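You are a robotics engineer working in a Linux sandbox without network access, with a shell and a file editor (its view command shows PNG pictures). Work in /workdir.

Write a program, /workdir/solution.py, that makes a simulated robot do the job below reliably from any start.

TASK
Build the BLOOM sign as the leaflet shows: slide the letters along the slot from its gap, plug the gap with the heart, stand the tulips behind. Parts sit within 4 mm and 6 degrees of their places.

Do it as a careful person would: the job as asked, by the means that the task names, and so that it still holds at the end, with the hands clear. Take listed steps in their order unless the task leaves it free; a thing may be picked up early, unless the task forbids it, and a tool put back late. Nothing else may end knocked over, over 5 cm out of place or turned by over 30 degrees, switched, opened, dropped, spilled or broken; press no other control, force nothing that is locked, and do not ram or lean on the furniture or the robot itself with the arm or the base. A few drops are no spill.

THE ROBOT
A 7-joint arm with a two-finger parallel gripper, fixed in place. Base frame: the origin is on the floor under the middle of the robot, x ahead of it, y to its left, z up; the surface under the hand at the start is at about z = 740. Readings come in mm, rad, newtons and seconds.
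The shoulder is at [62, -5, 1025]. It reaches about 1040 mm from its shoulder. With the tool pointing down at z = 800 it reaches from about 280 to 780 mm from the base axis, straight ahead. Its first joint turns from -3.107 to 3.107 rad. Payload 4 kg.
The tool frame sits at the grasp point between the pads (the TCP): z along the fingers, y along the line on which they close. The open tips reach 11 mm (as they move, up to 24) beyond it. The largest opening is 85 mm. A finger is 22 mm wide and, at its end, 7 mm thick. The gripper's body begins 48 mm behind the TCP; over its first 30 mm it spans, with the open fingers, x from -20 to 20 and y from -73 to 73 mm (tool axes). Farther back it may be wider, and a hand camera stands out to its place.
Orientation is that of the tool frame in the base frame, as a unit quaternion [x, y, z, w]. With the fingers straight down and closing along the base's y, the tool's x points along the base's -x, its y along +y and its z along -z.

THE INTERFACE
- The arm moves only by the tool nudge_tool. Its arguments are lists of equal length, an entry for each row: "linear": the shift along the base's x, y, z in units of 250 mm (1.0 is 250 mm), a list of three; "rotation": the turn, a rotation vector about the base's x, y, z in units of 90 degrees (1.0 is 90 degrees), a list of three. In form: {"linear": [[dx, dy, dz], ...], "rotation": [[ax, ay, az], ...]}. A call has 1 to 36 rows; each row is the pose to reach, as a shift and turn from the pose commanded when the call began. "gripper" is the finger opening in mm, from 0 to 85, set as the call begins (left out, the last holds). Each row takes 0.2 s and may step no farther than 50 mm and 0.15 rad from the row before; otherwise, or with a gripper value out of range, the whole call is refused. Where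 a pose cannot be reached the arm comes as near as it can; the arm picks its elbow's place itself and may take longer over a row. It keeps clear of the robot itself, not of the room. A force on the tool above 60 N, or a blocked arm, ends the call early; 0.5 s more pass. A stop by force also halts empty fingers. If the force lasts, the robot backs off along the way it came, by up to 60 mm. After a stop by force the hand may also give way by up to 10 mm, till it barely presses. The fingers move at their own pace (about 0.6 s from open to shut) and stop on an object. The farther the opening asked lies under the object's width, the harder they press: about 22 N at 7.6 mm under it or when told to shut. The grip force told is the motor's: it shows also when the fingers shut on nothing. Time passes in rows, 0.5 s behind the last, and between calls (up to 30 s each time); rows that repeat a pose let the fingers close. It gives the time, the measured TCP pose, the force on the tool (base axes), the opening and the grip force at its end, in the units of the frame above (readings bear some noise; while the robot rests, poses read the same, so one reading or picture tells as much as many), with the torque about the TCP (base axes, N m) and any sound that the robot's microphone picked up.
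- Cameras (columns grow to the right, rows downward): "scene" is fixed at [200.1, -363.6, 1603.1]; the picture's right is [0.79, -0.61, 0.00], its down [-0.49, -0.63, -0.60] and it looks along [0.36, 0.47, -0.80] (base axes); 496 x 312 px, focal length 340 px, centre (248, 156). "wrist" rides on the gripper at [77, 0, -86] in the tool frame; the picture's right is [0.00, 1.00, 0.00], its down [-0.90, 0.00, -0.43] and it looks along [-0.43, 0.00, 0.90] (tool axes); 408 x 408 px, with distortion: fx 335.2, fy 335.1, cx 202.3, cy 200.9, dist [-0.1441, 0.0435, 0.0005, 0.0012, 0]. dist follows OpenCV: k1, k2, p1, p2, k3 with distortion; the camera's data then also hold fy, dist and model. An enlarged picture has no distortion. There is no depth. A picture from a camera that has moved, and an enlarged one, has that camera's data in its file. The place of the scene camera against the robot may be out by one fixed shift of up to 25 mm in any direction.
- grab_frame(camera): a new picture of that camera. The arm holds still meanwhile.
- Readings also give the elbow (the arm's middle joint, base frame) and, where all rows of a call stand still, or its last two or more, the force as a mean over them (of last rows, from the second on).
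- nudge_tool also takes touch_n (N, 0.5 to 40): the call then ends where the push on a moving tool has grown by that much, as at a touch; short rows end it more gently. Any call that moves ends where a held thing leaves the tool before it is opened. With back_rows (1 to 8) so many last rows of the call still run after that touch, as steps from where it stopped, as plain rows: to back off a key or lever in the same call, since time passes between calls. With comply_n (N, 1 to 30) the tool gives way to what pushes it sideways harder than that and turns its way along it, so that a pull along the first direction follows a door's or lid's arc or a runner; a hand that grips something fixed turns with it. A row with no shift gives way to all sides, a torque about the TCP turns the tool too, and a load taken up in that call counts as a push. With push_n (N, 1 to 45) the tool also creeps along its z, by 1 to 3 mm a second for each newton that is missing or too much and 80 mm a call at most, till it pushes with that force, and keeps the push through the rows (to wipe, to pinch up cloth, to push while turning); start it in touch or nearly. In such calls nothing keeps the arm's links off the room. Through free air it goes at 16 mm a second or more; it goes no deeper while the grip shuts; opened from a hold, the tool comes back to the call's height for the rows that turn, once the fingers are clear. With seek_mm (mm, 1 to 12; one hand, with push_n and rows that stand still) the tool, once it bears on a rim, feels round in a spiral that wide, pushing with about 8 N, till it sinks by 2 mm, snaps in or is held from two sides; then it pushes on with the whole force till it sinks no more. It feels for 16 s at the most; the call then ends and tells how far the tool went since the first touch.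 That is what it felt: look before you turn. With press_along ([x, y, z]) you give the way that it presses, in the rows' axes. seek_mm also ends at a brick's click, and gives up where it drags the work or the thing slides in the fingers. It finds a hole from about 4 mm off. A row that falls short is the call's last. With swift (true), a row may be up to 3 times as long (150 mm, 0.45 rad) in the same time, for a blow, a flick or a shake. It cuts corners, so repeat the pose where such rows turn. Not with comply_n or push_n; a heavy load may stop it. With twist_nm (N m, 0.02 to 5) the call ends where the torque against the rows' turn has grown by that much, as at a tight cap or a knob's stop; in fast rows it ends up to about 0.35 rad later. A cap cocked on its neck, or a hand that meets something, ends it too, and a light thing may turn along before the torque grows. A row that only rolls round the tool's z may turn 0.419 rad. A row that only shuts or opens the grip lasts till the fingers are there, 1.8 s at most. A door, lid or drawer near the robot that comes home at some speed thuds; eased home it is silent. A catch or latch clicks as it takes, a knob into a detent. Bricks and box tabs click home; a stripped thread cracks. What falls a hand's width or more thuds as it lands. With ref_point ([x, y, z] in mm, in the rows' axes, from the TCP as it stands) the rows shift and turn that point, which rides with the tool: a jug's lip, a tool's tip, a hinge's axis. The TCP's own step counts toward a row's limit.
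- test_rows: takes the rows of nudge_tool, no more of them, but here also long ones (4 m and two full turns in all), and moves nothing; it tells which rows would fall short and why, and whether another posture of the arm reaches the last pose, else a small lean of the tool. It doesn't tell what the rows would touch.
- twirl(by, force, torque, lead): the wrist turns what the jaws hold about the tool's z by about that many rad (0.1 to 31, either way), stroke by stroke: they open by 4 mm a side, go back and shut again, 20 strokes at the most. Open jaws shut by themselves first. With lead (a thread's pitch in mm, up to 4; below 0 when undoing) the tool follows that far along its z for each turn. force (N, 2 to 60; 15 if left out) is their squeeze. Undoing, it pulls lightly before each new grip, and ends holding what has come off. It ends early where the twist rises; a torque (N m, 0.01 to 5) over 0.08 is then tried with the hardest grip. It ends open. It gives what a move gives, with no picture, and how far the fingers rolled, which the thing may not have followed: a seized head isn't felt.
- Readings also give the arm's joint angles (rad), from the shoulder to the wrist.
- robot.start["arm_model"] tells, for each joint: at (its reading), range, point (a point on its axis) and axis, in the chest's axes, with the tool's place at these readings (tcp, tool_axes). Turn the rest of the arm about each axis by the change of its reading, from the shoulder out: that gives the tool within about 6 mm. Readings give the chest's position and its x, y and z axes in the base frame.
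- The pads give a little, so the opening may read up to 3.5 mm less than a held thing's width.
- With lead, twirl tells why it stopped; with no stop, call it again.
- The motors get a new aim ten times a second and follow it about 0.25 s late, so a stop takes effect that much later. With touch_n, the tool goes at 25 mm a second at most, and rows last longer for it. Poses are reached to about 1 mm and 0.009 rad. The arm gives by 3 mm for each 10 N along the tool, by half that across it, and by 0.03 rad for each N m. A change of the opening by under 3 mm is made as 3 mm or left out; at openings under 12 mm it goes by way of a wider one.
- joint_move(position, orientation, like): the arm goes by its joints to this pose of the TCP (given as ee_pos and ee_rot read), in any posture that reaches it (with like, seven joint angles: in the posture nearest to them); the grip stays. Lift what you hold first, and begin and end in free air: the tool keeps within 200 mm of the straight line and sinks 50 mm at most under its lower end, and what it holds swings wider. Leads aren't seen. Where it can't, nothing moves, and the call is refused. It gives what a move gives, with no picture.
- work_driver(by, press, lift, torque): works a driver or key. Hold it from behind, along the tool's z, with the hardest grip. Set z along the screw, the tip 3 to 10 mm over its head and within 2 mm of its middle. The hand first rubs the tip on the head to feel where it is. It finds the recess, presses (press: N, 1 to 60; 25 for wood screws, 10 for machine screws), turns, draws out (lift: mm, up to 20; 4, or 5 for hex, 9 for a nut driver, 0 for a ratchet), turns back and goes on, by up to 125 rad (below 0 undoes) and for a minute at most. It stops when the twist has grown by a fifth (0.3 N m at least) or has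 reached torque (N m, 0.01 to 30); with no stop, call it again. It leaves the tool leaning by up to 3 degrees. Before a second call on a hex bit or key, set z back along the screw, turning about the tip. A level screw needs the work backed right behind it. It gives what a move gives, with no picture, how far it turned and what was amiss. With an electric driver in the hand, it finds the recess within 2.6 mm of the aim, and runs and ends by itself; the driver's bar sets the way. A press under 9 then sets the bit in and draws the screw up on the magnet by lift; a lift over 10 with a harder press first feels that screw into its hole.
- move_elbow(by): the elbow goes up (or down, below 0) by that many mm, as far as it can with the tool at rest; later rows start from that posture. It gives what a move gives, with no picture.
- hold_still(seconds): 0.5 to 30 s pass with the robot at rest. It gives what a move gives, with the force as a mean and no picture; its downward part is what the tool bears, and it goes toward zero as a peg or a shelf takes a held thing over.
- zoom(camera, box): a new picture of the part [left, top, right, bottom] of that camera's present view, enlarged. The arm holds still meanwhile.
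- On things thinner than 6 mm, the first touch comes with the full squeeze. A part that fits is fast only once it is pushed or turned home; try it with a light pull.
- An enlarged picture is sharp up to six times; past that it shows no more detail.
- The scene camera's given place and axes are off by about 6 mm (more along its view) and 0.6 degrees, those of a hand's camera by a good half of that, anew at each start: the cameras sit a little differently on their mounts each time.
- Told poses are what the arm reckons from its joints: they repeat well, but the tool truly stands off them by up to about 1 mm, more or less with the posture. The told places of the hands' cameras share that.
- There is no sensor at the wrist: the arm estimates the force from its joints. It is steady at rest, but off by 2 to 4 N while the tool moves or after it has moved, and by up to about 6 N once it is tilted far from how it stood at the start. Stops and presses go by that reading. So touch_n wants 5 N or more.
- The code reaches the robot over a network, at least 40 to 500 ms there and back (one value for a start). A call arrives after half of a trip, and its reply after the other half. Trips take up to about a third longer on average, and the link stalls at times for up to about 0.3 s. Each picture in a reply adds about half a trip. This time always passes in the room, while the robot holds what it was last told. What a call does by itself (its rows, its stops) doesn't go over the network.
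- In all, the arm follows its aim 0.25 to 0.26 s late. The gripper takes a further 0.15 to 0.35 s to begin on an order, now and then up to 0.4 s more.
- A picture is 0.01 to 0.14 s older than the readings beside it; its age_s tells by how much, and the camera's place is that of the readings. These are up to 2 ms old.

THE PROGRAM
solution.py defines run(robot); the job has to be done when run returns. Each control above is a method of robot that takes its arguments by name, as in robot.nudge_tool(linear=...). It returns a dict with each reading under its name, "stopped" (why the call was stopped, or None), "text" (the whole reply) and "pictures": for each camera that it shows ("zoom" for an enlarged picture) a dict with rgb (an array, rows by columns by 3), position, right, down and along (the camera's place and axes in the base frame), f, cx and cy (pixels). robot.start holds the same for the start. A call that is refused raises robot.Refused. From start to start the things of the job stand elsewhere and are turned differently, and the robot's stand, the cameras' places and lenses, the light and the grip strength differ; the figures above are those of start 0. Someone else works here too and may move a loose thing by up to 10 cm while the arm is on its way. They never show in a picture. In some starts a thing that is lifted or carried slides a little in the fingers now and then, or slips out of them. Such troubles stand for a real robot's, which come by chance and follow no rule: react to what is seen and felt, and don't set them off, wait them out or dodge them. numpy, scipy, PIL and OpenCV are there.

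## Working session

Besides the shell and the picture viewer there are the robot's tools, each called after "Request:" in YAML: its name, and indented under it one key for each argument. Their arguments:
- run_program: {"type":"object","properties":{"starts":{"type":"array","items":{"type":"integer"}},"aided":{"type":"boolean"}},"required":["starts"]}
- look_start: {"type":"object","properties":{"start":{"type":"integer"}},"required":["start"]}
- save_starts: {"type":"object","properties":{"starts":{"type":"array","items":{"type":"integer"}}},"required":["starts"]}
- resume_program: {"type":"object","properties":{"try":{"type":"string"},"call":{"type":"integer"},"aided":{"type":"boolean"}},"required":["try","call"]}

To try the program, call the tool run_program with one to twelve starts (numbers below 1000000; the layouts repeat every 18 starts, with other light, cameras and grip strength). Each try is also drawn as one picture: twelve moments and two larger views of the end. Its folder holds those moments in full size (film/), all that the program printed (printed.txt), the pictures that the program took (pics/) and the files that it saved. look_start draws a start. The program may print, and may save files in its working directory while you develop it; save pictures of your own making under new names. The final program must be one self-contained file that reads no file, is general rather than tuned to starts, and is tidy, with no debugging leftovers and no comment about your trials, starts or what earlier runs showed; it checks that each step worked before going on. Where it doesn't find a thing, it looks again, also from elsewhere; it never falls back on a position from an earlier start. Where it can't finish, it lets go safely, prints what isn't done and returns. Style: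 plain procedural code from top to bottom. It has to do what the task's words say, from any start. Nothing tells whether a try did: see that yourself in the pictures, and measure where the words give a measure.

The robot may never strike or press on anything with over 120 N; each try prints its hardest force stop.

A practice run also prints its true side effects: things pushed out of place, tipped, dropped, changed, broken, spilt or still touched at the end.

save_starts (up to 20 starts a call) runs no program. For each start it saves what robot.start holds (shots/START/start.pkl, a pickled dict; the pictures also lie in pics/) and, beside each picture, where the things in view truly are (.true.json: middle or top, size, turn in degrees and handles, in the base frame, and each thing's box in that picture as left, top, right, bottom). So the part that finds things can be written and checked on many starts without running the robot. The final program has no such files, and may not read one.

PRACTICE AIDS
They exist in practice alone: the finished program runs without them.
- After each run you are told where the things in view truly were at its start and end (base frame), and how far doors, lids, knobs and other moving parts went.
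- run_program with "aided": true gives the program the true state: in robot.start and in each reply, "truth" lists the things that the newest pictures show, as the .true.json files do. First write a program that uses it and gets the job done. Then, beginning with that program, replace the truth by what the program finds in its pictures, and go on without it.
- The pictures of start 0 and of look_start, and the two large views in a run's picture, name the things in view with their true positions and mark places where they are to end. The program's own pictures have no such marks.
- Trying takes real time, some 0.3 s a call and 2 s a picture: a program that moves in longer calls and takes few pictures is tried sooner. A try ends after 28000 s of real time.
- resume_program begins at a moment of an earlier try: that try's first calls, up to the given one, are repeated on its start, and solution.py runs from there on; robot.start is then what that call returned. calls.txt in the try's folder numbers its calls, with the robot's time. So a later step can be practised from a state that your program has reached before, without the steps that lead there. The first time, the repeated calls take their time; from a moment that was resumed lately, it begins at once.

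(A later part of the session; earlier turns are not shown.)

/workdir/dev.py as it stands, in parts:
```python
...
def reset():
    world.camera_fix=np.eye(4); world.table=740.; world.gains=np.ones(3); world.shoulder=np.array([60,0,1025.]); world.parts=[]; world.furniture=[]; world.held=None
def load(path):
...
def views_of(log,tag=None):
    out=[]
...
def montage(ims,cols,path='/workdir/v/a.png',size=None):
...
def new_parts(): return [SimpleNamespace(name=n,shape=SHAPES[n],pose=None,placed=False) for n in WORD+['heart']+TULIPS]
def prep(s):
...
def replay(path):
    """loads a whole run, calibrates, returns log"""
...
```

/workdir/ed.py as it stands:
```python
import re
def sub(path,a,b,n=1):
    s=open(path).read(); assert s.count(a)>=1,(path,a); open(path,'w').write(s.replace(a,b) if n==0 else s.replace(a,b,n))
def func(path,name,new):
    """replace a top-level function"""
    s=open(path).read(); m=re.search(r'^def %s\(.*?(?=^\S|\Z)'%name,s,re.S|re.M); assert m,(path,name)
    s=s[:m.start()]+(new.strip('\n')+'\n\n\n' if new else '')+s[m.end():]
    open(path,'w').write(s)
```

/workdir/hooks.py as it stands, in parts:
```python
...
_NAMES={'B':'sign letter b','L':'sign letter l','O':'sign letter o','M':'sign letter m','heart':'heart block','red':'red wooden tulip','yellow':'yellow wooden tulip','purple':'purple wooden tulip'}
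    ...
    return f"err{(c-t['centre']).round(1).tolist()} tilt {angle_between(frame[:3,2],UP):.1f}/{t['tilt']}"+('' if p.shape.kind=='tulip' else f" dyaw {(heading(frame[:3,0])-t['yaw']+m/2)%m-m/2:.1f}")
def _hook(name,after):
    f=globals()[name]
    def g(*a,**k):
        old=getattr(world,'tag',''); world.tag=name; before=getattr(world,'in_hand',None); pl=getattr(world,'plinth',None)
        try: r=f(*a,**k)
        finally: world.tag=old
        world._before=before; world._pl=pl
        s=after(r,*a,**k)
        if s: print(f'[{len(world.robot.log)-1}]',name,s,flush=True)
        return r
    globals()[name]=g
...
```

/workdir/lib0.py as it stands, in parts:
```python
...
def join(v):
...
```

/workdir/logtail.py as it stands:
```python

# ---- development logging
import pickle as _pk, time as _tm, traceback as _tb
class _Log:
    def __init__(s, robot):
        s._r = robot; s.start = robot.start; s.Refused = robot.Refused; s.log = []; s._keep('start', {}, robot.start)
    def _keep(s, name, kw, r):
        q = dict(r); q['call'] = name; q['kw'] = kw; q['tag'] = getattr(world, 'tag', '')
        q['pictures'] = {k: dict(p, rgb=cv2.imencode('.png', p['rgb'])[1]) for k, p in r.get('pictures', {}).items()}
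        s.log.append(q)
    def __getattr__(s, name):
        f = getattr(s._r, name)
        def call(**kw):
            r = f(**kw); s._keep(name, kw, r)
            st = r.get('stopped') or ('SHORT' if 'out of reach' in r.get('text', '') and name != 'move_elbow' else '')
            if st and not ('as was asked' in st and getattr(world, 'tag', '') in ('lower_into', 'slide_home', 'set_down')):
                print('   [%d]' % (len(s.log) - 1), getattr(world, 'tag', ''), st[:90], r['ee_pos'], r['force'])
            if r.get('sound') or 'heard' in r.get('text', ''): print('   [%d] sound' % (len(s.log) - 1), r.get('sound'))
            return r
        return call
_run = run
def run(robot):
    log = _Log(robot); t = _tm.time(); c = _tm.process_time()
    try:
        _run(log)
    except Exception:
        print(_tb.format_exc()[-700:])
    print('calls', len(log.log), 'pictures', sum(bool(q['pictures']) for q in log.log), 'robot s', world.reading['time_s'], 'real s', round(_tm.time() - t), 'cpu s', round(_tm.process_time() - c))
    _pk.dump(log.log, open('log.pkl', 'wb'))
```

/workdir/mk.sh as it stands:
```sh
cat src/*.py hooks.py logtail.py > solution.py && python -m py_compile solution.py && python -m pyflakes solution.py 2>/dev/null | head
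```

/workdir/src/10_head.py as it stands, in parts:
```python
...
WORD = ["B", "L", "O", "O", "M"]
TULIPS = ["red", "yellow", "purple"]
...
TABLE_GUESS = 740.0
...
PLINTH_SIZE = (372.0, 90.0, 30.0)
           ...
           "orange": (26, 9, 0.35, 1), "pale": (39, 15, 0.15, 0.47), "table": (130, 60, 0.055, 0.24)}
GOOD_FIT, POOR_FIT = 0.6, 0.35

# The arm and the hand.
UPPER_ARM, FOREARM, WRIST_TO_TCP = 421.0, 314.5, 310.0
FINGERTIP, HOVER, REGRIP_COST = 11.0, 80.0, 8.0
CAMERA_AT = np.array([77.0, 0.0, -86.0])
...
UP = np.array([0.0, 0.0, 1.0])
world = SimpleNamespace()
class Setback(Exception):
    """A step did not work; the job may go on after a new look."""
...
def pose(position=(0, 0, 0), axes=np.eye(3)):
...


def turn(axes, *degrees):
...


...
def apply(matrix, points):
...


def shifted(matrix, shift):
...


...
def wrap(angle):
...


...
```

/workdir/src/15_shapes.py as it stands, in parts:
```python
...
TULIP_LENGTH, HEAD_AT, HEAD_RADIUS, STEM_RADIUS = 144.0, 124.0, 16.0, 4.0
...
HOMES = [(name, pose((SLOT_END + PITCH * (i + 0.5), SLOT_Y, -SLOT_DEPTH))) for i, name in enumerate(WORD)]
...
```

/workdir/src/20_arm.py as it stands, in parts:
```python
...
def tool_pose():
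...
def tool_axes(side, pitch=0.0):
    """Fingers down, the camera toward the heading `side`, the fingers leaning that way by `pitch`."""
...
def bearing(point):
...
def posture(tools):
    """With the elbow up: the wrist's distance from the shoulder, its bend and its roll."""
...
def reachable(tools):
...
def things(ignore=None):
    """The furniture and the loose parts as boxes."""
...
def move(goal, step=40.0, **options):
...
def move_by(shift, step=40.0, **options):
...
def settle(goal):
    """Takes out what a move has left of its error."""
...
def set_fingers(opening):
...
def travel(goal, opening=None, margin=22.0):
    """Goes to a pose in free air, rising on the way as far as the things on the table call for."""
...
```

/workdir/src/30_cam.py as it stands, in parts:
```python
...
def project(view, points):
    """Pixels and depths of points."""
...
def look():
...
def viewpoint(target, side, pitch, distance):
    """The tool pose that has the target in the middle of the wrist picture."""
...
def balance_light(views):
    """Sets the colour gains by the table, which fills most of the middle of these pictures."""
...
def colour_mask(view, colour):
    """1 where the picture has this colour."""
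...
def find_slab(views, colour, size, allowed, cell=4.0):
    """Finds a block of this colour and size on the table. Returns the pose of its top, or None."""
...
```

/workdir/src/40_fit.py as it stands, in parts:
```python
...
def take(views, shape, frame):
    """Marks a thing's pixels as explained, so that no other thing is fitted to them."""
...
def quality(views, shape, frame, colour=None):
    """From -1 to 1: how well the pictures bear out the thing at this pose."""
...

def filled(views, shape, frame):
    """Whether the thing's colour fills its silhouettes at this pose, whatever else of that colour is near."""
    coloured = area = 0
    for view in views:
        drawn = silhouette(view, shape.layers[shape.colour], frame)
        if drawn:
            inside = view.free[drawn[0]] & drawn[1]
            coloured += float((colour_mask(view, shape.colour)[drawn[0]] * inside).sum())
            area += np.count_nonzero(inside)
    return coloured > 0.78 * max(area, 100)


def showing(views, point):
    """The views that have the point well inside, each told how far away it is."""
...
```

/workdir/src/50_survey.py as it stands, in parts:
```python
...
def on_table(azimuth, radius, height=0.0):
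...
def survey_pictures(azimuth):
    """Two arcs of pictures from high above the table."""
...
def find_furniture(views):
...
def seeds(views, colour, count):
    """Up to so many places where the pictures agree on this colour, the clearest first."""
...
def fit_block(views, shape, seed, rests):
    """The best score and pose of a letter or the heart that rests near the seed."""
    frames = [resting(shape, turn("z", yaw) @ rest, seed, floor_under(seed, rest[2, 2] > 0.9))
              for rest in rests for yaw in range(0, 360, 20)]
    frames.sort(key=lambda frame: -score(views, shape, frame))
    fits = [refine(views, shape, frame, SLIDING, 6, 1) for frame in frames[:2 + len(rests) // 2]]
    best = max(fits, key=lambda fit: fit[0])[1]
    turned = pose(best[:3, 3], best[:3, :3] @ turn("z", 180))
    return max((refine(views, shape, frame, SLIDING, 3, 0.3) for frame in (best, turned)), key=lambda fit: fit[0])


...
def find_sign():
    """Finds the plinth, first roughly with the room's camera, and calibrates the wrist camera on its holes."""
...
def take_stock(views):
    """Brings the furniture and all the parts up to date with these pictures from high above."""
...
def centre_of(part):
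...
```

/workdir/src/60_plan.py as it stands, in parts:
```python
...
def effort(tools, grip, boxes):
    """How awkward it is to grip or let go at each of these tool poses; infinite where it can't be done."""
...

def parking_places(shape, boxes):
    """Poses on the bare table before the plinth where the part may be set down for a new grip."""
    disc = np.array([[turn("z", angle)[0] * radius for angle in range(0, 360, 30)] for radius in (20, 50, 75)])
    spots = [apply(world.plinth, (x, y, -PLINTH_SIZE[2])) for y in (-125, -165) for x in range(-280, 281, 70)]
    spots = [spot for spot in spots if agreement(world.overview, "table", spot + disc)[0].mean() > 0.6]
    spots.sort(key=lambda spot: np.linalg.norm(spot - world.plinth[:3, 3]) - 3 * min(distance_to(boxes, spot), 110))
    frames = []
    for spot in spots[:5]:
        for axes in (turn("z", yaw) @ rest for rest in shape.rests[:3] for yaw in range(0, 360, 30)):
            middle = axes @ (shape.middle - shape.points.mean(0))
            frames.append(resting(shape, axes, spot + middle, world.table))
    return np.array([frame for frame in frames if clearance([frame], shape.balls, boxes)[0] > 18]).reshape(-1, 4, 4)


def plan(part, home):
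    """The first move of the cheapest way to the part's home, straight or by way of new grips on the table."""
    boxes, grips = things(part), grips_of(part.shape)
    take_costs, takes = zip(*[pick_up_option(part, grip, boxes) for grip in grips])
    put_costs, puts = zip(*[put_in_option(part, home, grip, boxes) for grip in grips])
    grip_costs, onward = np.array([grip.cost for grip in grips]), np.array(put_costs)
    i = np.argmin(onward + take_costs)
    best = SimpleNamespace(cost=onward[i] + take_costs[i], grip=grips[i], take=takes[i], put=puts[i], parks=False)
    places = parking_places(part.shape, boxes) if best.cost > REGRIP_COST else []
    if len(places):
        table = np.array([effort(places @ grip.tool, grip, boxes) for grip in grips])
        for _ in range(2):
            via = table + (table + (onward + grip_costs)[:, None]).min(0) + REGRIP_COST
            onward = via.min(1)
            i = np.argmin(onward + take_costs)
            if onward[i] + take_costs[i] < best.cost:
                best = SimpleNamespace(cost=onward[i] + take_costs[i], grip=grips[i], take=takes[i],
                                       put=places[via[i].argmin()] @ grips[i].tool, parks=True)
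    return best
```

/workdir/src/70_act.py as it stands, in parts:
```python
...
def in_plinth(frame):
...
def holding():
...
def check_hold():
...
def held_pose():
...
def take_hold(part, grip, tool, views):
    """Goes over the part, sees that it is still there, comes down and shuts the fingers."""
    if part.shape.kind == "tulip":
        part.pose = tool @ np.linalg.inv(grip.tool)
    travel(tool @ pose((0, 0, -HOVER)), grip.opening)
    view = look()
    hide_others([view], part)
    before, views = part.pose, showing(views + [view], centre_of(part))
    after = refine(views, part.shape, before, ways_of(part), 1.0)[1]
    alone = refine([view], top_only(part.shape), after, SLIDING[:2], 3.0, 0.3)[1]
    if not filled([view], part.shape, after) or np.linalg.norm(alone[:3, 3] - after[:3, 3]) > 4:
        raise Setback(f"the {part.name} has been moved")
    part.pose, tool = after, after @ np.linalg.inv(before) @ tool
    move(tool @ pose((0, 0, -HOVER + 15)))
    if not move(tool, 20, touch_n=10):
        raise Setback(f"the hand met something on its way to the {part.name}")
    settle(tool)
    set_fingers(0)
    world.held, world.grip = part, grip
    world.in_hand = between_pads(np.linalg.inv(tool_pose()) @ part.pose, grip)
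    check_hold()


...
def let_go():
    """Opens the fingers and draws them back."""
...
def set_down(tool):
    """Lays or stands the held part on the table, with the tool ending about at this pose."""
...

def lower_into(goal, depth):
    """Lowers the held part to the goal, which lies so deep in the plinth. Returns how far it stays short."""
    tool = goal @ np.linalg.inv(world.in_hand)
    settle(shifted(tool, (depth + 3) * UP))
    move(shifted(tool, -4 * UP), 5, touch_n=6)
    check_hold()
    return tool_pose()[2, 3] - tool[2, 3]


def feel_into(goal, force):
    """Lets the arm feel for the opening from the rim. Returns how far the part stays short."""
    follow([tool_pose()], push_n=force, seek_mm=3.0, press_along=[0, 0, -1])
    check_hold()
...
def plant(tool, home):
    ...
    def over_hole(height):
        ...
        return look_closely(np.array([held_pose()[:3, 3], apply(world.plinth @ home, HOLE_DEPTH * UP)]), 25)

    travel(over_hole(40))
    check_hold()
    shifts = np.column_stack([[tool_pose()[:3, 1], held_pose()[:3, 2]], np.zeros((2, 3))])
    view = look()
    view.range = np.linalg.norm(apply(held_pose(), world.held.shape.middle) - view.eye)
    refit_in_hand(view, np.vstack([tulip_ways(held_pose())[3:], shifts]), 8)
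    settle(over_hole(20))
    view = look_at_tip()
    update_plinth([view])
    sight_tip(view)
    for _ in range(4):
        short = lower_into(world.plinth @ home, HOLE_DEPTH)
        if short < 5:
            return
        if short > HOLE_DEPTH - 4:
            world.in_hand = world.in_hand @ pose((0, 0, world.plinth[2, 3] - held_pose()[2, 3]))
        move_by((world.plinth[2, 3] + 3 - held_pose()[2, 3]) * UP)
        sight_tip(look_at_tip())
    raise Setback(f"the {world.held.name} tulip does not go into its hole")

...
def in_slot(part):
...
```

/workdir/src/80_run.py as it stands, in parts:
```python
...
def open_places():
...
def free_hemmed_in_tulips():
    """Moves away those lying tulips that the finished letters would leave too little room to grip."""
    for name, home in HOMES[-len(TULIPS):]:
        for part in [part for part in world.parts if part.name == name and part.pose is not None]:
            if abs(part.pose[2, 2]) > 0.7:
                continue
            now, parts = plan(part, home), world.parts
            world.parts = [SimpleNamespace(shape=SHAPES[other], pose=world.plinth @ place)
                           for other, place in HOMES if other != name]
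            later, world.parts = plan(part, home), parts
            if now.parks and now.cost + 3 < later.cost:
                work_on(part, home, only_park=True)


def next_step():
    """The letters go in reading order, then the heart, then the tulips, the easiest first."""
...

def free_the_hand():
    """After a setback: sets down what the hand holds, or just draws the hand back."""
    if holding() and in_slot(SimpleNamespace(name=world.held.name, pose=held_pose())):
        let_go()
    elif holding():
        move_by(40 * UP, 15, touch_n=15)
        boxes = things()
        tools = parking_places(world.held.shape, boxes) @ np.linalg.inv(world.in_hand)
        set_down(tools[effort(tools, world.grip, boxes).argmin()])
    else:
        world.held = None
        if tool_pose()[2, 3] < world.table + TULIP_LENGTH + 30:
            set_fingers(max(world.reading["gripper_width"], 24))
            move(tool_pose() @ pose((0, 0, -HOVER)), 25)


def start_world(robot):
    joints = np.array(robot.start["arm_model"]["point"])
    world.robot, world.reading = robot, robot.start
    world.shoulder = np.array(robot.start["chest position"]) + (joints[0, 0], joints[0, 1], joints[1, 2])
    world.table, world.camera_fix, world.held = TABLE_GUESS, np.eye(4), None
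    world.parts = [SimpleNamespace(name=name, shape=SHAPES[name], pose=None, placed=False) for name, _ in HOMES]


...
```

```bash
cd /workdir; python - <<'E'
from ed import *
func('src/20_arm.py','settle','')
sub('src/70_act.py','''    settle(tool)
    set_fingers(0)''','''    move_by(0.6 * (tool - tool_pose())[:3, 3])
    set_fingers(0)''')
func('src/70_act.py','lower_into','''
def lower_into(goal, depth):
    """Lowers the held part to the goal, which lies so deep in the plinth. Returns how far it stays short."""
    move(shifted(goal @ np.linalg.inv(world.in_hand), (depth + 7) * UP), 15)
    for height in np.linspace(5, 2, 8):
        move_by((goal[:3, 3] + (depth + height) * UP - held_pose()[:3, 3]) * (0.6, 0.6, 1))
        if np.linalg.norm((goal - held_pose())[:2, 3]) < 0.4:
            break
    move_by((goal[2, 3] - 4 - held_pose()[2, 3]) * UP, 5, touch_n=6)
    check_hold()
    return held_pose()[2, 3] - goal[2, 3]
''')
sub('src/70_act.py','settle(over_hole(20))','move(over_hole(20), 15)')
sub('src/70_act.py','''    for _ in range(4):
        short = lower_into(world.plinth @ home''','''    for _ in range(8):
        short = lower_into(world.plinth @ home''')
func('src/80_run.py','free_the_hand','''
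def free_the_hand():
    """Sets down what the hand holds, or just draws the hand back from the things."""
    if holding() and in_slot(SimpleNamespace(name=world.held.name, pose=held_pose())):
        let_go()
    elif holding():
        move_by(40 * UP, 15, touch_n=15)
        boxes, shape = things(), world.held.shape
        for rests in (shape.rests[:3], [turn("y", -70), turn("y", -55)]):
            tools = parking_places(shape, rests, boxes) @ np.linalg.inv(world.in_hand)
            costs = effort(tools, world.grip, boxes)
            if np.isfinite(costs).any():
                return set_down(tools[costs.argmin()])
        raise Setback(f"no place to set the {world.held.name} down")
    else:
        world.held = None
        if tool_pose()[2, 3] < world.table + TULIP_LENGTH + 30:
            set_fingers(max(world.reading["gripper_width"], 24))
            move(tool_pose() @ pose((0, 0, -HOVER)), 25)
''')
sub('src/60_plan.py','def parking_places(shape, boxes):','def parking_places(shape, rests, boxes):')
sub('src/60_plan.py','for rest in shape.rests[:3] for','for rest in rests for')
sub('src/60_plan.py','parking_places(part.shape, boxes)','parking_places(part.shape, part.shape.rests[:3], boxes)')
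sub('src/80_run.py','''    world.table, world.camera_fix, world.held = TABLE_GUESS, np.eye(4), None
''','''    world.table, world.camera_fix, world.held, world.overview = TABLE_GUESS, np.eye(4), None, None
''')
func('src/80_run.py','run','''
def check_sign():
    """Withdraws the hand to before the sign and sees that every part is still in its place."""
    target, front = apply(world.plinth, 40 * UP), bearing(world.plinth[:3, 3])
    tools = np.array([viewpoint(target, front + side, pitch, distance)
                      for distance in (440, 400, 360) for pitch in (50, 40, 30) for side in (0, 15, -15)])
    travel(tools[reachable(tools).argmax()], 85)
    view = look()
    for part in world.parts:
        part.placed = filled([view], part.shape, part.pose, 0.55) or not showing([view], centre_of(part))
    if open_places():
        raise Setback("the sign is not whole")


def build():
    """Looks over the table and does what is left of the job."""
    free_the_hand()
    world.reading = world.robot.move_elbow(by=300)
    take_stock(survey_pictures(bearing(world.plinth[:3, 3])) if world.overview else find_sign())
    free_hemmed_in_tulips()
    for _ in range(4 * len(HOMES)):
        if not open_places():
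            return check_sign()
        next_step()
    raise Setback("the work does not get on")


def run(robot):
    start_world(robot)
    for _ in range(ROUNDS):
        try:
            build()
            print("The sign is built.")
            return
        except (Setback, robot.Refused) as setback:
            print("Setback:", setback)
    try:
        free_the_hand()
    except (Setback, robot.Refused) as setback:
        print("Setback:", setback)
    print("Not done:", ", ".join(name for name, _ in open_places()) or "the last check")
''')
sub('src/10_head.py','GOOD_FIT, POOR_FIT = 0.6, 0.35\n','GOOD_FIT, POOR_FIT = 0.6, 0.35\nROUNDS = 6\n')
sub('src/40_fit.py','def filled(views, shape, frame):','def filled(views, shape, frame, share=0.78):')
sub('src/40_fit.py','coloured > 0.78 *','coloured > share *')
sub('src/80_run.py','if abs(part.pose[2, 2]) > 0.7:','if abs(part.pose[2, 2]) > 0.7 or world.parts[len(WORD)].placed:')
# logging: details to a file, a short summary to the output
s=open('hooks.py').read()
s=s.replace("if s: print(f'[{len(world.robot.log)-1}]',name,s,flush=True)","if s: _note(f'[{len(world.robot.log)-1}]',name,s)")
s=s.replace("def _hook(name,after):","_notes=[]\ndef _note(*a): _notes.append(' '.join(str(x) for x in a))\ndef _hook(name,after):")
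open('hooks.py','w').write(s)
open('logtail.py','w').write('''

# ---- development logging
import pickle as _pk, time as _tm, traceback as _tb, builtins as _bi
def print(*a, **k):
    _note(*a); _bi.print('[%d]' % (len(world.robot.log) - 1), *a)
class _Log:
    def __init__(s, robot):
        s._r = robot; s.start = robot.start; s.Refused = robot.Refused; s.log = []; s._keep('start', {}, robot.start)
    def _keep(s, name, kw, r):
        q = dict(r); q['call'] = name; q['kw'] = kw; q['tag'] = getattr(world, 'tag', '')
        q['pictures'] = {k: dict(p, rgb=cv2.imencode('.png', p['rgb'])[1]) for k, p in r.get('pictures', {}).items()}
        s.log.append(q)
    def __getattr__(s, name):
        f = getattr(s._r, name)
        def call(**kw):
            r = f(**kw); s._keep(name, kw, r); tag = getattr(world, 'tag', '')
            st = r.get('stopped') or ('SHORT' if 'out of reach' in r.get('text', '') and name != 'move_elbow' else '')
            if st and not ('as was asked' in st and tag in ('lower_into', 'slide_home', 'set_down')) and tag != 'feel_into':
                print(tag, st[:70], r['ee_pos'])
            if 'heard' in r.get('text', ''): print(tag, r.get('heard'))
            return r
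        return call
_run = run
def run(robot):
    log = _Log(robot); t = _tm.time(); c = _tm.process_time()
    try:
        _run(log)
    except Exception:
        print(_tb.format_exc()[-500:])
    last = {t['name']: t for q in log.log for t in q.get('truth') or []}
    print('rims', sum('lower_into' in n for n in _notes), 'parks', sum('set_down' in n and 'ok' in n for n in _notes), 'tilts', [last[_NAMES[n]]['tilt'] for n in TULIPS if _NAMES[n] in last], 'real', round(_tm.time() - t))
    open('notes.txt', 'w').write('\\n'.join(_notes) + '\\n')
    _pk.dump(log.log, open('log.pkl', 'wb'))
''')
E
sh mk.sh; python - <<'E'
import os; os.chdir('/workdir')
from dev import *
for s in (0,3,12,16):
    prep(s)
    target, front = apply(world.plinth, 40 * UP), bearing(world.plinth[:3, 3])
    opts=[(d,p,sd) for d in (440, 400, 360) for p in (50, 40, 30) for sd in (0, 15, -15)]
    tools = np.array([viewpoint(target, front + sd, p, d) for d,p,sd in opts])
    r=reachable(tools); i=r.argmax(); print(s,world.plinth[:3,3],r.sum(),opts[i],tools[i][:3,3],posture(tools[i]))
E
```

```text
0 [590.9   40.14 770.26] 21 (440, 50, 15) [ 433.91  -14.91 1096.33] (np.float64(323.1186330786433), np.float64(0.7801456017010275), np.float64(1.5293584326352776))
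3 [ 409.74 -424.5   769.47] 23 (440, 50, 15) [ 274.32 -327.86 1095.54] (np.float64(330.60157910412784), np.float64(0.7294829564752973), np.float64(1.5134503444206178))
12 [ 588.73 -109.85  771.13] 21 (440, 50, 15) [ 422.64 -119.32 1097.19] (np.float64(327.2565452265177), np.float64(0.7598204606287232), np.float64(1.516043807298712))
16 [589.78 138.77 770.33] 23 (440, 50, 15) [ 445.24   56.4  1096.39] (np.float64(330.16610098680815), np.float64(0.7373692443106535), np.float64(1.5115848854885559))
```

```bash
cd /workdir; python - <<'E'
from ed import *
func('src/50_survey.py','survey_pictures','''
def look_from_above(azimuth, radius, pitch):
    axes = tool_axes(azimuth, pitch)
    travel(pose(on_table(azimuth, radius, 410) - axes @ CAMERA_AT, axes), 85)
    return look()


def survey_pictures(azimuth):
    """Two arcs of pictures from high above the table."""
    way = 1 if wrap(np.radians(bearing(tool_pose()[:3, 3]) - azimuth)) > 0 else -1
    return ([look_from_above(azimuth + way * offset, 450, 33) for offset in (48, 24, 0, -24, -48)]
            + [look_from_above(azimuth + way * offset, 640, 35) for offset in (-45, -27, -9, 9, 27, 45)])
''')
func('src/80_run.py','check_sign','''
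def check_sign():
    """Withdraws the hand and sees that every part is still in its place."""
    view = look_from_above(bearing(world.plinth[:3, 3]), 450, 33)
    for part in world.parts:
        part.placed = filled([view], part.shape, part.pose, 0.6)
    if open_places():
        raise Setback("the sign is not whole")
''')
E
sh mk.sh
```

```text
(no output)
```

Request:
run_program:
  starts: [0,1,3,5,6,9,15,16]
  aided: true

```text
start 0: the program ran to its end; ended at 163 s after 126 calls; force stops 0; side effects: none; picture: runs/014_start0/film.png
truly, at the start (base frame, mm): sign letter b middle [618.0, -272.0, 782.0], turned -118.0 degrees; sign letter l middle [533.0, -235.0, 782.0], turned 83.0 degrees; sign letter o middle [549.0, 403.0, 781.0], turned 142.0 degrees; sign letter o middle [436.0, 275.0, 781.0], turned -98.0 degrees; sign letter m middle [688.0, -226.0, 782.0], turned -96.0 degrees; heart block middle [795.0, 19.0, 771.0], turned 23.0 degrees; red wooden tulip middle [708.0, -82.0, 751.0], turned 91.0 degrees; yellow wooden tulip middle [720.0, 168.0, 751.0], turned -90.0 degrees; purple wooden tulip middle [711.0, 52.0, 818.0], turned -90.0 degrees; slotted sign plinth middle [590.0, 40.0, 755.0], turned -90.0 degrees
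truly, at the end (base frame, mm): sign letter b middle [618.0, -272.0, 782.0], turned -118.0 degrees; sign letter l middle [533.0, -235.0, 782.0], turned 83.0 degrees; sign letter o middle [549.0, 403.0, 781.0], turned 142.0 degrees; sign letter o middle [436.0, 275.0, 781.0], turned -98.0 degrees; sign letter m middle [688.0, -226.0, 782.0], turned -96.0 degrees; heart block middle [795.0, 19.0, 771.0], turned 23.0 degrees; red wooden tulip middle [708.0, -82.0, 751.0], turned 91.0 degrees; yellow wooden tulip middle [720.0, 168.0, 751.0], turned -90.0 degrees; purple wooden tulip middle [711.0, 52.0, 818.0], turned -90.0 degrees
[11] survey_pictures SHORT [-78.6, 408.9, 1035.4]
[11] Setback: the arm did not get where it was sent
[34] survey_pictures SHORT [524.1, 420.1, 1035.3]
[34] Setback: the arm did not get where it was sent
[57] survey_pictures SHORT [524.7, 419.8, 1035.9]
[57] Setback: the arm did not get where it was sent
[80] survey_pictures SHORT [524.8, 419.4, 1035.7]
[80] Setback: the arm did not get where it was sent
[103] survey_pictures SHORT [524.1, 420.1, 1035.5]
[103] Setback: the arm did not get where it was sent
[126] survey_pictures SHORT [525.0, 420.0, 1036.6]
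[126] Setback: the arm did not get where it was sent
[126] Not done: B, L, O, O, M, heart, red, yellow, purple
[126] rims 0 parks 0 tilts [84, 84, 2] real 288

start 1: the program ran to its end; ended at 738 s after 269 calls; force stops 0; side effects: none; picture: runs/014_start1/film.png
truly, at the start (base frame, mm): sign letter b middle [90.0, -606.0, 782.0], turned -128.0 degrees; sign letter l middle [119.0, -667.0, 782.0], turned -161.0 degrees; sign letter o middle [623.0, -332.0, 781.0], turned -106.0 degrees; sign letter o middle [486.0, -301.0, 781.0], turned 34.0 degrees; sign letter m middle [190.0, -744.0, 782.0], turned -164.0 degrees; heart block middle [554.0, -177.0, 771.0], turned 90.0 degrees; red wooden tulip middle [375.0, -631.0, 818.0], turned -135.0 degrees; yellow wooden tulip middle [557.0, -454.0, 756.0], turned 48.0 degrees; purple wooden tulip middle [514.0, -487.0, 751.0], turned -105.0 degrees; slotted sign plinth middle [339.0, -495.0, 755.0], turned -135.0 degrees
truly, at the end (base frame, mm): sign letter b middle [429.0, -379.0, 794.0], turned -135.0 degrees; sign letter l middle [389.0, -419.0, 794.0], turned -135.0 degrees; sign letter o middle [310.0, -498.0, 793.0], turned 45.0 degrees; sign letter o middle [349.0, -458.0, 793.0], turned -135.0 degrees; sign letter m middle [224.0, -377.0, 782.0], turned -150.0 degrees; heart block middle [554.0, -177.0, 771.0], turned 90.0 degrees; red wooden tulip middle [375.0, -631.0, 818.0], turned -135.0 degrees; yellow wooden tulip middle [557.0, -454.0, 756.0], turned 48.0 degrees; purple wooden tulip middle [514.0, -487.0, 751.0], turned -105.0 degrees
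[149] Setback: the M does not go into the gap
[177] Setback: the M is not seen
[200] Setback: the M is not seen
[223] Setback: the M is not seen
[246] Setback: the M is not seen
[269] Setback: the M is not seen
[269] Not done: M, heart, red, yellow, purple
[269] rims 3 parks 1 tilts [2, 90, 84] real 1554

start 3: the program ran to its end; ended at 627 s after 263 calls; force stops 0; side effects: none; picture: runs/014_start3/film.png
truly, at the start (base frame, mm): sign letter b middle [267.0, -685.0, 782.0], turned 66.0 degrees; sign letter l middle [194.0, -479.0, 782.0], turned 41.0 degrees; sign letter o middle [676.0, -90.0, 781.0], turned -125.0 degrees; sign letter o middle [514.0, -191.0, 781.0], turned -52.0 degrees; sign letter m middle [428.0, -682.0, 782.0], turned -131.0 degrees; heart block middle [661.0, -251.0, 771.0], turned 119.0 degrees; red wooden tulip middle [417.0, -576.0, 818.0], turned -128.0 degrees; yellow wooden tulip middle [361.0, -249.0, 751.0], turned 73.0 degrees; purple wooden tulip middle [460.0, -521.0, 818.0], turned -128.0 degrees; slotted sign plinth middle [410.0, -424.0, 755.0], turned -135.0 degrees; drying block middle [459.0, -518.0, 755.0], turned -128.0 degrees
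truly, at the end (base frame, mm): sign letter b middle [500.0, -309.0, 794.0], turned -135.0 degrees; sign letter l middle [460.0, -348.0, 794.0], turned -135.0 degrees; sign letter o middle [421.0, -387.0, 793.0], turned 45.0 degrees; sign letter o middle [382.0, -427.0, 793.0], turned 45.0 degrees; sign letter m middle [517.0, -755.0, 750.0], turned -131.0 degrees; heart block middle [661.0, -251.0, 771.0], turned 119.0 degrees; red wooden tulip middle [417.0, -576.0, 818.0], turned -128.0 degrees; yellow wooden tulip middle [361.0, -249.0, 751.0], turned 73.0 degrees; purple wooden tulip middle [460.0, -521.0, 818.0], turned -128.0 degrees
[148]  stopped in row 5: the held thing left the tool; the commanded pose is  [413.6, -658.2, 982.8]
[148]  thud
[148] Setback: the arm did not get where it was sent
[171] Setback: the M is not seen
[194] Setback: the M is not seen
[217] Setback: the M is not seen
[240] Setback: the M is not seen
[263] Setback: the M is not seen
[263] Not done: M, heart, red, yellow, purple
[263] rims 0 parks 0 tilts [2, 84, 2] real 1247

start 5: the program ran to its end; ended at 913 s after 317 calls; force stops 0; side effects: none; picture: runs/014_start5/film.png
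truly, at the start (base frame, mm): sign letter b middle [686.0, -264.0, 782.0], turned -159.0 degrees; sign letter l middle [457.0, -143.0, 782.0], turned -123.0 degrees; sign letter o middle [536.0, 515.0, 781.0], turned 78.0 degrees; sign letter o middle [531.0, 381.0, 781.0], turned -148.0 degrees; sign letter m middle [754.0, -52.0, 782.0], turned -125.0 degrees; heart block middle [708.0, 432.0, 771.0], turned -78.0 degrees; red wooden tulip middle [744.0, 33.0, 818.0], turned -87.0 degrees; yellow wooden tulip middle [731.0, 232.0, 751.0], turned 106.0 degrees; purple wooden tulip middle [741.0, 103.0, 818.0], turned -87.0 degrees
truly, at the end (base frame, mm): sign letter b middle [571.0, 284.0, 794.0], turned -90.0 degrees; sign letter l middle [572.0, 228.0, 794.0], turned -90.0 degrees; sign letter o middle [572.0, 116.0, 793.0], turned 90.0 degrees; sign letter o middle [572.0, 172.0, 793.0], turned 90.0 degrees; sign letter m middle [572.0, 61.0, 794.0], turned -90.0 degrees; heart block middle [571.0, 1.0, 783.0], turned 89.0 degrees; red wooden tulip middle [612.0, 254.0, 820.0], turned 62.0 degrees; yellow wooden tulip middle [614.0, 140.0, 820.0], turned -173.0 degrees; purple wooden tulip middle [614.0, 28.0, 820.0], turned 43.0 degrees; slotted sign plinth middle [589.0, 140.0, 755.0], turned -90.0 degrees; drying block middle [739.0, 104.0, 755.0], turned -87.0 degrees
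[171] Setback: the heart does not go into the gap
[317] The sign is built.
[317] rims 5 parks 2 tilts [2, 1, 0] real 1705

start 6: the program ran to its end; ended at 607 s after 285 calls; force stops 0; side effects: none; picture: runs/014_start6/film.png
truly, at the start (base frame, mm): sign letter b middle [121.0, -558.0, 782.0], turned 58.0 degrees; sign letter l middle [82.0, -647.0, 782.0], turned -154.0 degrees; sign letter o middle [695.0, -296.0, 781.0], turned -174.0 degrees; sign letter o middle [471.0, -266.0, 781.0], turned -124.0 degrees; sign letter m middle [203.0, -779.0, 782.0], turned 30.0 degrees; heart block middle [560.0, -454.0, 771.0], turned -162.0 degrees; red wooden tulip middle [306.0, -730.0, 751.0], turned -167.0 degrees; yellow wooden tulip middle [458.0, -531.0, 818.0], turned -139.0 degrees; purple wooden tulip middle [405.0, -577.0, 818.0], turned -139.0 degrees; slotted sign plinth middle [340.0, -495.0, 755.0], turned -135.0 degrees; drying block middle [405.0, -575.0, 755.0], turned -139.0 degrees; sign leaflet middle [704.0, -529.0, 873.0], turned -131.0 degrees
truly, at the end (base frame, mm): sign letter b middle [430.0, -381.0, 794.0], turned -135.0 degrees; sign letter l middle [391.0, -420.0, 794.0], turned -135.0 degrees; sign letter o middle [312.0, -499.0, 793.0], turned -135.0 degrees; sign letter o middle [351.0, -459.0, 793.0], turned 45.0 degrees; sign letter m middle [272.0, -538.0, 794.0], turned -135.0 degrees; heart block middle [229.0, -582.0, 783.0], turned 45.0 degrees; red wooden tulip middle [437.0, -435.0, 820.0], turned 147.0 degrees; yellow wooden tulip middle [357.0, -514.0, 820.0], turned 175.0 degrees; purple wooden tulip middle [277.0, -593.0, 820.0], turned 177.0 degrees; slotted sign plinth middle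 [341.0, -495.0, 755.0], turned -135.0 degrees; drying block middle [405.0, -574.0, 755.0], turned -139.0 degrees
[285] The sign is built.
[285] rims 1 parks 1 tilts [2, 2, 3] real 1145

start 9: the program ran to its end; ended at 508 s after 233 calls; force stops 7, the hardest at 80 N; side effects: bloom red is still touched; picture: runs/014_start9/film.png
truly, at the start (base frame, mm): sign letter b middle [490.0, -467.0, 782.0], turned 129.0 degrees; sign letter l middle [504.0, -300.0, 782.0], turned 155.0 degrees; sign letter o middle [483.0, 243.0, 781.0], turned -137.0 degrees; sign letter o middle [590.0, 268.0, 781.0], turned 127.0 degrees; sign letter m middle [726.0, -296.0, 782.0], turned -71.0 degrees; heart block middle [672.0, 221.0, 771.0], turned -153.0 degrees; red wooden tulip middle [710.0, -200.0, 756.0], turned 103.0 degrees; yellow wooden tulip middle [711.0, 64.0, 751.0], turned -69.0 degrees; purple wooden tulip middle [712.0, -61.0, 818.0], turned -90.0 degrees; slotted sign plinth middle [590.0, -60.0, 755.0], turned -90.0 degrees; drying block middle [710.0, -60.0, 755.0], turned -90.0 degrees
truly, at the end (base frame, mm): sign letter b middle [573.0, 85.0, 794.0], turned -90.0 degrees; sign letter l middle [573.0, 29.0, 794.0], turned -90.0 degrees; sign letter o middle [573.0, -82.0, 793.0], turned 90.0 degrees; sign letter o middle [573.0, -27.0, 793.0], turned 90.0 degrees; sign letter m middle [572.0, -138.0, 794.0], turned -90.0 degrees; heart block middle [573.0, -198.0, 783.0], turned 90.0 degrees; red wooden tulip middle [426.0, -46.0, 812.0], turned 18.0 degrees; yellow wooden tulip middle [711.0, 64.0, 751.0], turned -69.0 degrees; purple wooden tulip middle [613.0, -169.0, 820.0], turned -24.0 degrees; slotted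 sign plinth middle [590.0, -59.0, 755.0], turned -90.0 degrees; drying block middle [710.0, -60.0, 755.0], turned -90.0 degrees
[221] set_down stopped in row 31: the force on the tool passed its limit at 67 N (the [469.0, -40.7, 835.9]
[221] Setback: the arm did not get where it was sent
[223] set_down stopped in row 4: the force on the tool passed its limit at 71 N (the  [440.9, -40.1, 835.3]
[223] Setback: the arm did not get where it was sent
[225] set_down stopped in row 4: the force on the tool passed its limit at 80 N (the  [434.9, -40.3, 834.9]
[225] Setback: the arm did not get where it was sent
[227] set_down stopped in row 3: the force on the tool passed its limit at 66 N (the  [431.1, -41.3, 834.6]
[227] Setback: the arm did not get where it was sent
[229] set_down stopped in row 3: the force on the tool passed its limit at 60 N (the  [428.5, -41.4, 834.6]
[229] Setback: the arm did not get where it was sent
[231] set_down stopped in row 3: the force on the tool passed its limit at 60 N (the  [427.2, -41.6, 834.3]
[231] Setback: the arm did not get where it was sent
[233] set_down stopped in row 3: the force on the tool passed its limit at 60 N (the  [426.9, -42.0, 834.2]
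[233] Setback: the arm did not get where it was sent
[233] Not done: red, yellow
[233] rims 2 parks 0 tilts [161, 84, 3] real 1012

start 15: the program ran to its end; ended at 732 s after 283 calls; force stops 0; side effects: none; picture: runs/014_start15/film.png
truly, at the start (base frame, mm): sign letter b middle [550.0, -457.0, 782.0], turned -137.0 degrees; sign letter l middle [570.0, -363.0, 782.0], turned -55.0 degrees; sign letter o middle [630.0, 246.0, 781.0], turned -110.0 degrees; sign letter o middle [489.0, 165.0, 781.0], turned 39.0 degrees; sign letter m middle [707.0, -373.0, 782.0], turned 140.0 degrees; heart block middle [725.0, 102.0, 771.0], turned 174.0 degrees; red wooden tulip middle [700.0, -191.0, 751.0], turned 63.0 degrees; yellow wooden tulip middle [672.0, 35.0, 751.0], turned -17.0 degrees; purple wooden tulip middle [712.0, -61.0, 818.0], turned -90.0 degrees
truly, at the end (base frame, mm): sign letter b middle [573.0, 85.0, 794.0], turned -90.0 degrees; sign letter l middle [573.0, 29.0, 794.0], turned -90.0 degrees; sign letter o middle [573.0, -82.0, 793.0], turned 90.0 degrees; sign letter o middle [573.0, -27.0, 793.0], turned -90.0 degrees; sign letter m middle [572.0, -138.0, 794.0], turned -90.0 degrees; heart block middle [573.0, -199.0, 783.0], turned 90.0 degrees; red wooden tulip middle [616.0, 51.0, 820.0], turned 180.0 degrees; yellow wooden tulip middle [614.0, -59.0, 820.0], turned 129.0 degrees; purple wooden tulip middle [615.0, -171.0, 820.0], turned -22.0 degrees; slotted sign plinth middle [590.0, -59.0, 755.0], turned -90.0 degrees; drying block middle [710.0, -60.0, 755.0], turned -90.0 degrees
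[283] The sign is built.
[283] rims 0 parks 2 tilts [2, 0, 0] real 1278

start 16: the program ran to its end; ended at 910 s after 377 calls; force stops 0; side effects: none; picture: runs/014_start16/film.png
truly, at the start (base frame, mm): sign letter b middle [466.0, -266.0, 782.0], turned -100.0 degrees; sign letter l middle [473.0, -65.0, 782.0], turned -120.0 degrees; sign letter o middle [495.0, 480.0, 781.0], turned 92.0 degrees; sign letter o middle [550.0, 377.0, 781.0], turned 29.0 degrees; sign letter m middle [782.0, -121.0, 782.0], turned -104.0 degrees; heart block middle [657.0, 415.0, 771.0], turned 75.0 degrees; red wooden tulip middle [703.0, 3.0, 751.0], turned -135.0 degrees; yellow wooden tulip middle [697.0, 258.0, 751.0], turned 124.0 degrees; purple wooden tulip middle [712.0, 139.0, 818.0], turned -90.0 degrees
truly, at the end (base frame, mm): sign letter b middle [572.0, 285.0, 794.0], turned -90.0 degrees; sign letter l middle [572.0, 229.0, 794.0], turned -90.0 degrees; sign letter o middle [572.0, 173.0, 793.0], turned -90.0 degrees; sign letter o middle [571.0, 117.0, 793.0], turned -90.0 degrees; sign letter m middle [572.0, 62.0, 794.0], turned -90.0 degrees; heart block middle [572.0, 0.0, 783.0], turned 90.0 degrees; red wooden tulip middle [613.0, 253.0, 820.0], turned 173.0 degrees; yellow wooden tulip middle [614.0, 141.0, 820.0], turned -168.0 degrees; purple wooden tulip middle [614.0, 29.0, 820.0], turned 28.0 degrees; slotted sign plinth middle [590.0, 141.0, 755.0], turned -90.0 degrees; drying block middle [710.0, 140.0, 755.0], turned -90.0 degrees
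[46]  stopped in row 8: the held thing left the tool; the commanded pose is  [537.0, -143.3, 863.8]
[46] Setback: the arm did not get where it was sent
[377] The sign is built.
[377] rims 4 parks 4 tilts [0, 0, 0] real 1729
```

```bash
cd /workdir; for s in 1 3 5 9 16; do echo == $s; grep -v "refit_in_hand\|Setback: the M is not\|take_stock" runs/014_start$s/notes.txt | cut -c1-130 | head -32 | grep -v "take_hold [BLO] w 1[34].. s 50 tilt \(0\|12\|5\)$" ; done; python - <<'E'
from dev import *
log=load('runs/014_start0')
for i in (0,1,3,5,7,9,11,13,14,16,18,20,22,24,26,28,30,32,34):
    q=log[i]; print(i,q['call'],q.get('ee_pos'),q.get('joint angles'))
print(log[34]['text'][-400:])
E
```

```text
== 1
[97] lower_into short 16.2 F [-1.1, -0.2, 0.3]
[98] feel_into short -0.2
[121] lower_into short 16.2 F [-0.8, 0.6, 0.0]
[122] feel_into short -0.0
[140] take_hold M w 13.6 s 50 tilt 10
[143] update_plinth err[0.1, 1.1, 21.1] tilt 0.4/1 dyaw -0.5
[148] lower_into short 20.7 F [-2.2, 2.1, 0.2]
[149] feel_into short 20.5
Setback: the M does not go into the gap
[154] set_down ok
Not done: M, heart, red, yellow, purple
rims 3 parks 1 tilts [2, 90, 84] real 1554
== 3
[146] take_hold M w 14.0 s 50 tilt 15
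 stopped in row 5: the held thing left the tool; the commanded pose is  [413.6, -658.2, 982.8]
 thud
Setback: the arm did not get where it was sent
Not done: M, heart, red, yellow, purple
rims 0 parks 0 tilts [2, 84, 2] real 1247
== 5
[51] lower_into short 17.0 F [-0.4, 0.3, 0.0]
[52] feel_into short 0.3
[96] update_plinth err[-0.2, -0.2, 5.9] tilt 0.3/0 dyaw 0.3
[99] lower_into short 6.7 F [-0.8, -1.4, 1.9]
[103] slide_home end [-1.4, -0.1, 6.9]
[139] take_hold M w 13.6 s 50 tilt 0
[164] take_hold heart w 14.0 s 42 tilt 15
[167] update_plinth err[-0.6, -0.3, 12.7] tilt 0.3/1 dyaw 0.2
[170] lower_into short 14.2 F [-1.2, -0.3, 0.2]
[171] feel_into short 13.7
Setback: the heart does not go into the gap
[176] set_down ok
[209] take_hold heart w 14.0 s 42 tilt 0
[215] lower_into short 15.5 F [-0.7, -0.6, 1.2]
[216] feel_into short 0.2
[229] take_hold red w 30.8 s 124 tilt 23
[235] update_plinth err[-0.1, 3.4, -1.2] tilt 0.2/3
[244] confirm red err[1.7, -3.0, -0.5] tilt 0.0/2
[254] take_hold purple w 31.3 s 124 tilt 22
[263] lower_into short 20.6 F [-0.9, -0.7, 1.7]
[285] take_hold yellow w 31.3 s 124 tilt 12
[290] set_down ok
[301] take_hold yellow w 31.5 s 124 tilt 53
The sign is built.
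rims 5 parks 2 tilts [2, 1, 0] real 1705
== 9
[47] update_plinth err[0.2, -0.3, 3.9] tilt 0.3/8 dyaw 0.1
[50] lower_into short 7.9 F [-1.0, -0.3, 0.1]
[54] slide_home end [-5.4, 0.2, 8.1]
[118] update_plinth err[-0.2, -0.4, 6.0] tilt 0.2/0 dyaw 0.0
[125] lower_into short 6.6 F [-1.2, -0.8, 0.6]
[129] slide_home end [0.4, -0.1, 7.2]
[142] take_hold M w 13.6 s 50 tilt 12
[172] take_hold heart w 14.1 s 42 tilt 0
[197] take_hold purple w 31.2 s 124 tilt 22
[202] update_plinth err[-0.2, 2.7, -1.8] tilt 0.2/2
[209] confirm purple err[1.8, -0.2, -0.7] tilt 0.0/3
[219] take_hold red w 8.0 s 82 tilt 6
set_down stopped in row 31: the force on the tool passed its limit at 67 N (the [469.0, -40.7, 835.9]
Setback: the arm did not get where it was sent
set_down stopped in row 4: the force on the tool passed its limit at 71 N (the  [440.9, -40.1, 835.3]
Setback: the arm did not get where it was sent
set_down stopped in row 4: the force on the tool passed its limit at 80 N (the  [434.9, -40.3, 834.9]
Setback: the arm did not get where it was sent
set_down stopped in row 3: the force on the tool passed its limit at 66 N (the  [431.1, -41.3, 834.6]
Setback: the arm did not get where it was sent
set_down stopped in row 3: the force on the tool passed its limit at 60 N (the  [428.5, -41.4, 834.6]
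Setback: the arm did not get where it was sent
set_down stopped in row 3: the force on the tool passed its limit at 60 N (the  [427.2, -41.6, 834.3]
Setback: the arm did not get where it was sent
set_down stopped in row 3: the force on the tool passed its limit at 60 N (the  [426.9, -42.0, 834.2]
Setback: the arm did not get where it was sent
Not done: red, yellow
rims 2 parks 0 tilts [161, 84, 3] real 1012
== 16
 stopped in row 8: the held thing left the tool; the commanded pose is  [537.0, -143.3, 863.8]
Setback: the arm did not get where it was sent
[81] take_hold B w 55.6 s 12 tilt 0
[86] set_down ok
[96] take_hold B w 56.0 s 12 tilt 44
[101] set_down ok
[117] lower_into short 17.1 F [2.2, 0.8, -0.5]
[118] feel_into short 0.0
[173] slide_home end [-2.6, -0.1, 0.2]
[199] lower_into short 6.7 F [-1.3, 2.1, -1.0]
[203] slide_home end [-2.0, 0.2, 7.1]
[218] take_hold M w 13.6 s 50 tilt 5
[241] take_hold heart w 14.0 s 42 tilt 12
[260] take_hold purple w 30.8 s 124 tilt 22
[273] lower_into short 20.8 F [1.0, -0.9, 2.3]
[285] lower_into short 22.0 F [1.2, -0.9, 1.1]
[310] take_hold yellow w 31.6 s 124 tilt 11
[315] set_down ok
[325] take_hold yellow w 31.6 s 124 tilt 54
[348] take_hold red w 8.0 s 68 tilt 0
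[353] set_down ok
[363] take_hold red w 31.6 s 124 tilt 53
The sign is built.
rims 4 parks 4 tilts [0, 0, 0] real 1729
0 start [400.7, 268.1, 1026.0] [0.464, 0.335, -0.279, 1.531, 0.094, 1.288, 2.388]
1 move_elbow [400.7, 268.2, 1026.0] [0.464, 0.335, -0.279, 1.531, 0.094, 1.288, 2.388]
3 nudge_tool [444.6, 196.7, 1035.7] [0.475, -0.031, 0.007, 2.1, -0.005, 0.496, 0.009]
5 nudge_tool [331.3, 336.5, 1036.1] [0.668, -0.024, -0.211, 2.091, -0.024, 0.501, 0.03]
7 nudge_tool [171.1, 417.5, 1035.9] [0.862, -0.021, -0.433, 2.089, -0.03, 0.496, 0.038]
9 nudge_tool [-8.3, 427.0, 1036.1] [1.051, -0.017, -0.653, 2.08, -0.051, 0.497, 0.056]
11 nudge_tool [-78.6, 408.9, 1035.4] [3.035, -0.117, 1.063, 2.124, 0.267, 0.511, -0.246]
13 grab_frame None None
14 nudge_tool [313.8, 349.6, 1036.8] [2.185, -0.147, 1.14, 2.121, 0.34, 0.529, -0.311]
16 nudge_tool [433.8, 216.6, 1035.5] [1.873, -0.188, 1.204, 2.129, 0.459, 0.538, -0.431]
18 nudge_tool [489.4, 45.4, 1035.6] [1.553, -0.239, 1.253, 2.124, 0.571, 0.578, -0.541]
20 nudge_tool [471.2, -132.4, 1036.2] [1.201, -0.291, 1.271, 2.124, 0.672, 0.616, -0.628]
22 nudge_tool [381.4, -289.3, 1035.9] [0.833, -0.325, 1.279, 2.122, 0.749, 0.654, -0.712]
24 nudge_tool [547.0, -393.2, 1034.6] [1.721, -0.607, 2.009, 1.623, 0.972, 0.766, -0.716]
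26 nudge_tool [645.0, -224.0, 1035.8] [2.021, -0.637, 1.955, 1.611, 1.014, 0.813, -0.728]
28 nudge_tool [685.6, -31.5, 1035.1] [2.328, -0.653, 1.929, 1.614, 1.044, 0.829, -0.749]
30 nudge_tool [664.0, 162.1, 1036.0] [2.632, -0.661, 1.902, 1.621, 1.072, 0.843, -0.782]
32 nudge_tool [584.8, 342.3, 1035.5] [2.939, -0.684, 1.873, 1.611, 1.084, 0.864, -0.771]
34 nudge_tool [524.1, 420.1, 1035.3] [3.061, -0.869, 1.602, 1.614, 1.33, 1.096, -0.894]
force: 0.1
joint angles: [3.061, -0.869, 1.602, 1.614, 1.33, 1.096, -0.894]
elbow: [377.0, -13.0, 1300.9]
out of reach, approached as far as the arm can: row 4 (row 4: joint 1 at its end (1 is at the shoulder); short by 32.0 mm and 0.052 rad)
joints allow a turn about the tool's z of: [2.094, -3.84]
chest position: [-0.1, 0.0, 1024.8]
chest axes: [[1.0, 0.0, 0.0], [0.0, 1.0, 0.0], [0.0, 0.0, 1.0]]
```

```bash
cd /workdir; cat > t22.py <<'E'
from dev import *
ims=[]
log=load('runs/014_start0'); reset(); world.reading=log[0]
v=views_of(log)[0]; balance_light([v]); r=find_slab([v],'orange',PLINTH_SIZE,in_work_area); print(r[:3,3],world.gains)
im=v.rgb.copy(); im[colour_mask(v,'orange')>0]=(255,0,255); cv2.polylines(im,[project(v,apply(r,[(-186,-45,0),(186,-45,0),(186,45,0),(-186,45,0)]))[0].astype(np.int32)],True,(255,255,0)); ims+=[v.rgb,im]
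for path,a,b,c in (('runs/014_start1',156,177,(224,-377,782)),('runs/014_start3',150,171,(517,-755,750))):
    log=replay(path); V=[v for v in views_of(log) if a<=v.index<=b]; c=np.array(c,float)
    S=showing(V,c); print(len(S),[int(v.free[tuple(np.clip(project(v,c)[0][::-1].astype(int),0,407))]) for v in S], in_plinth(pose(c))[:3,3])
    ims+=[v.rgb for v in S[:3]]
    world.parts=new_parts(); find_furniture(V)
    for p,(n,h) in zip(world.parts[:4],HOMES): p.pose=world.plinth@h; p.placed=True; print(quality(showing(V,centre_of(p)),p.shape,p.pose)); take(V,p.shape,p.pose)
    print([s.round() for s in seeds(V,'blue',6)])
montage(ims,4,size=400)
E
python t22.py
```

```text
[172. 420. 770.] [1.36 1.46 1.6 ]
3 [0, 1, 0] [  -0.84 -165.55   11.8 ]
0.7949523624130928
0.7168564946736757
0.7672543903613447
0.7779503306411835
[array([ 434., -376.,  810.]), array([ 315., -495.,  798.]), array([ 396., -414.,  810.]), array([ 353., -457.,  810.]), array([ 400., -384.,  882.]), array([ 370., -406.,  894.])]
3 [1, 1, 1] [157.51 309.73 -19.55]
0.7815400524932365
0.7044477746130976
0.8006516649773243
0.7958041629517504
[array([ 384., -424.,  810.]), array([ 418., -391.,  810.]), array([ 499., -310.,  810.]), array([ 465., -344.,  810.]), array([ 520., -739.,  774.]), array([ 503., -722.,  822.])]
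```

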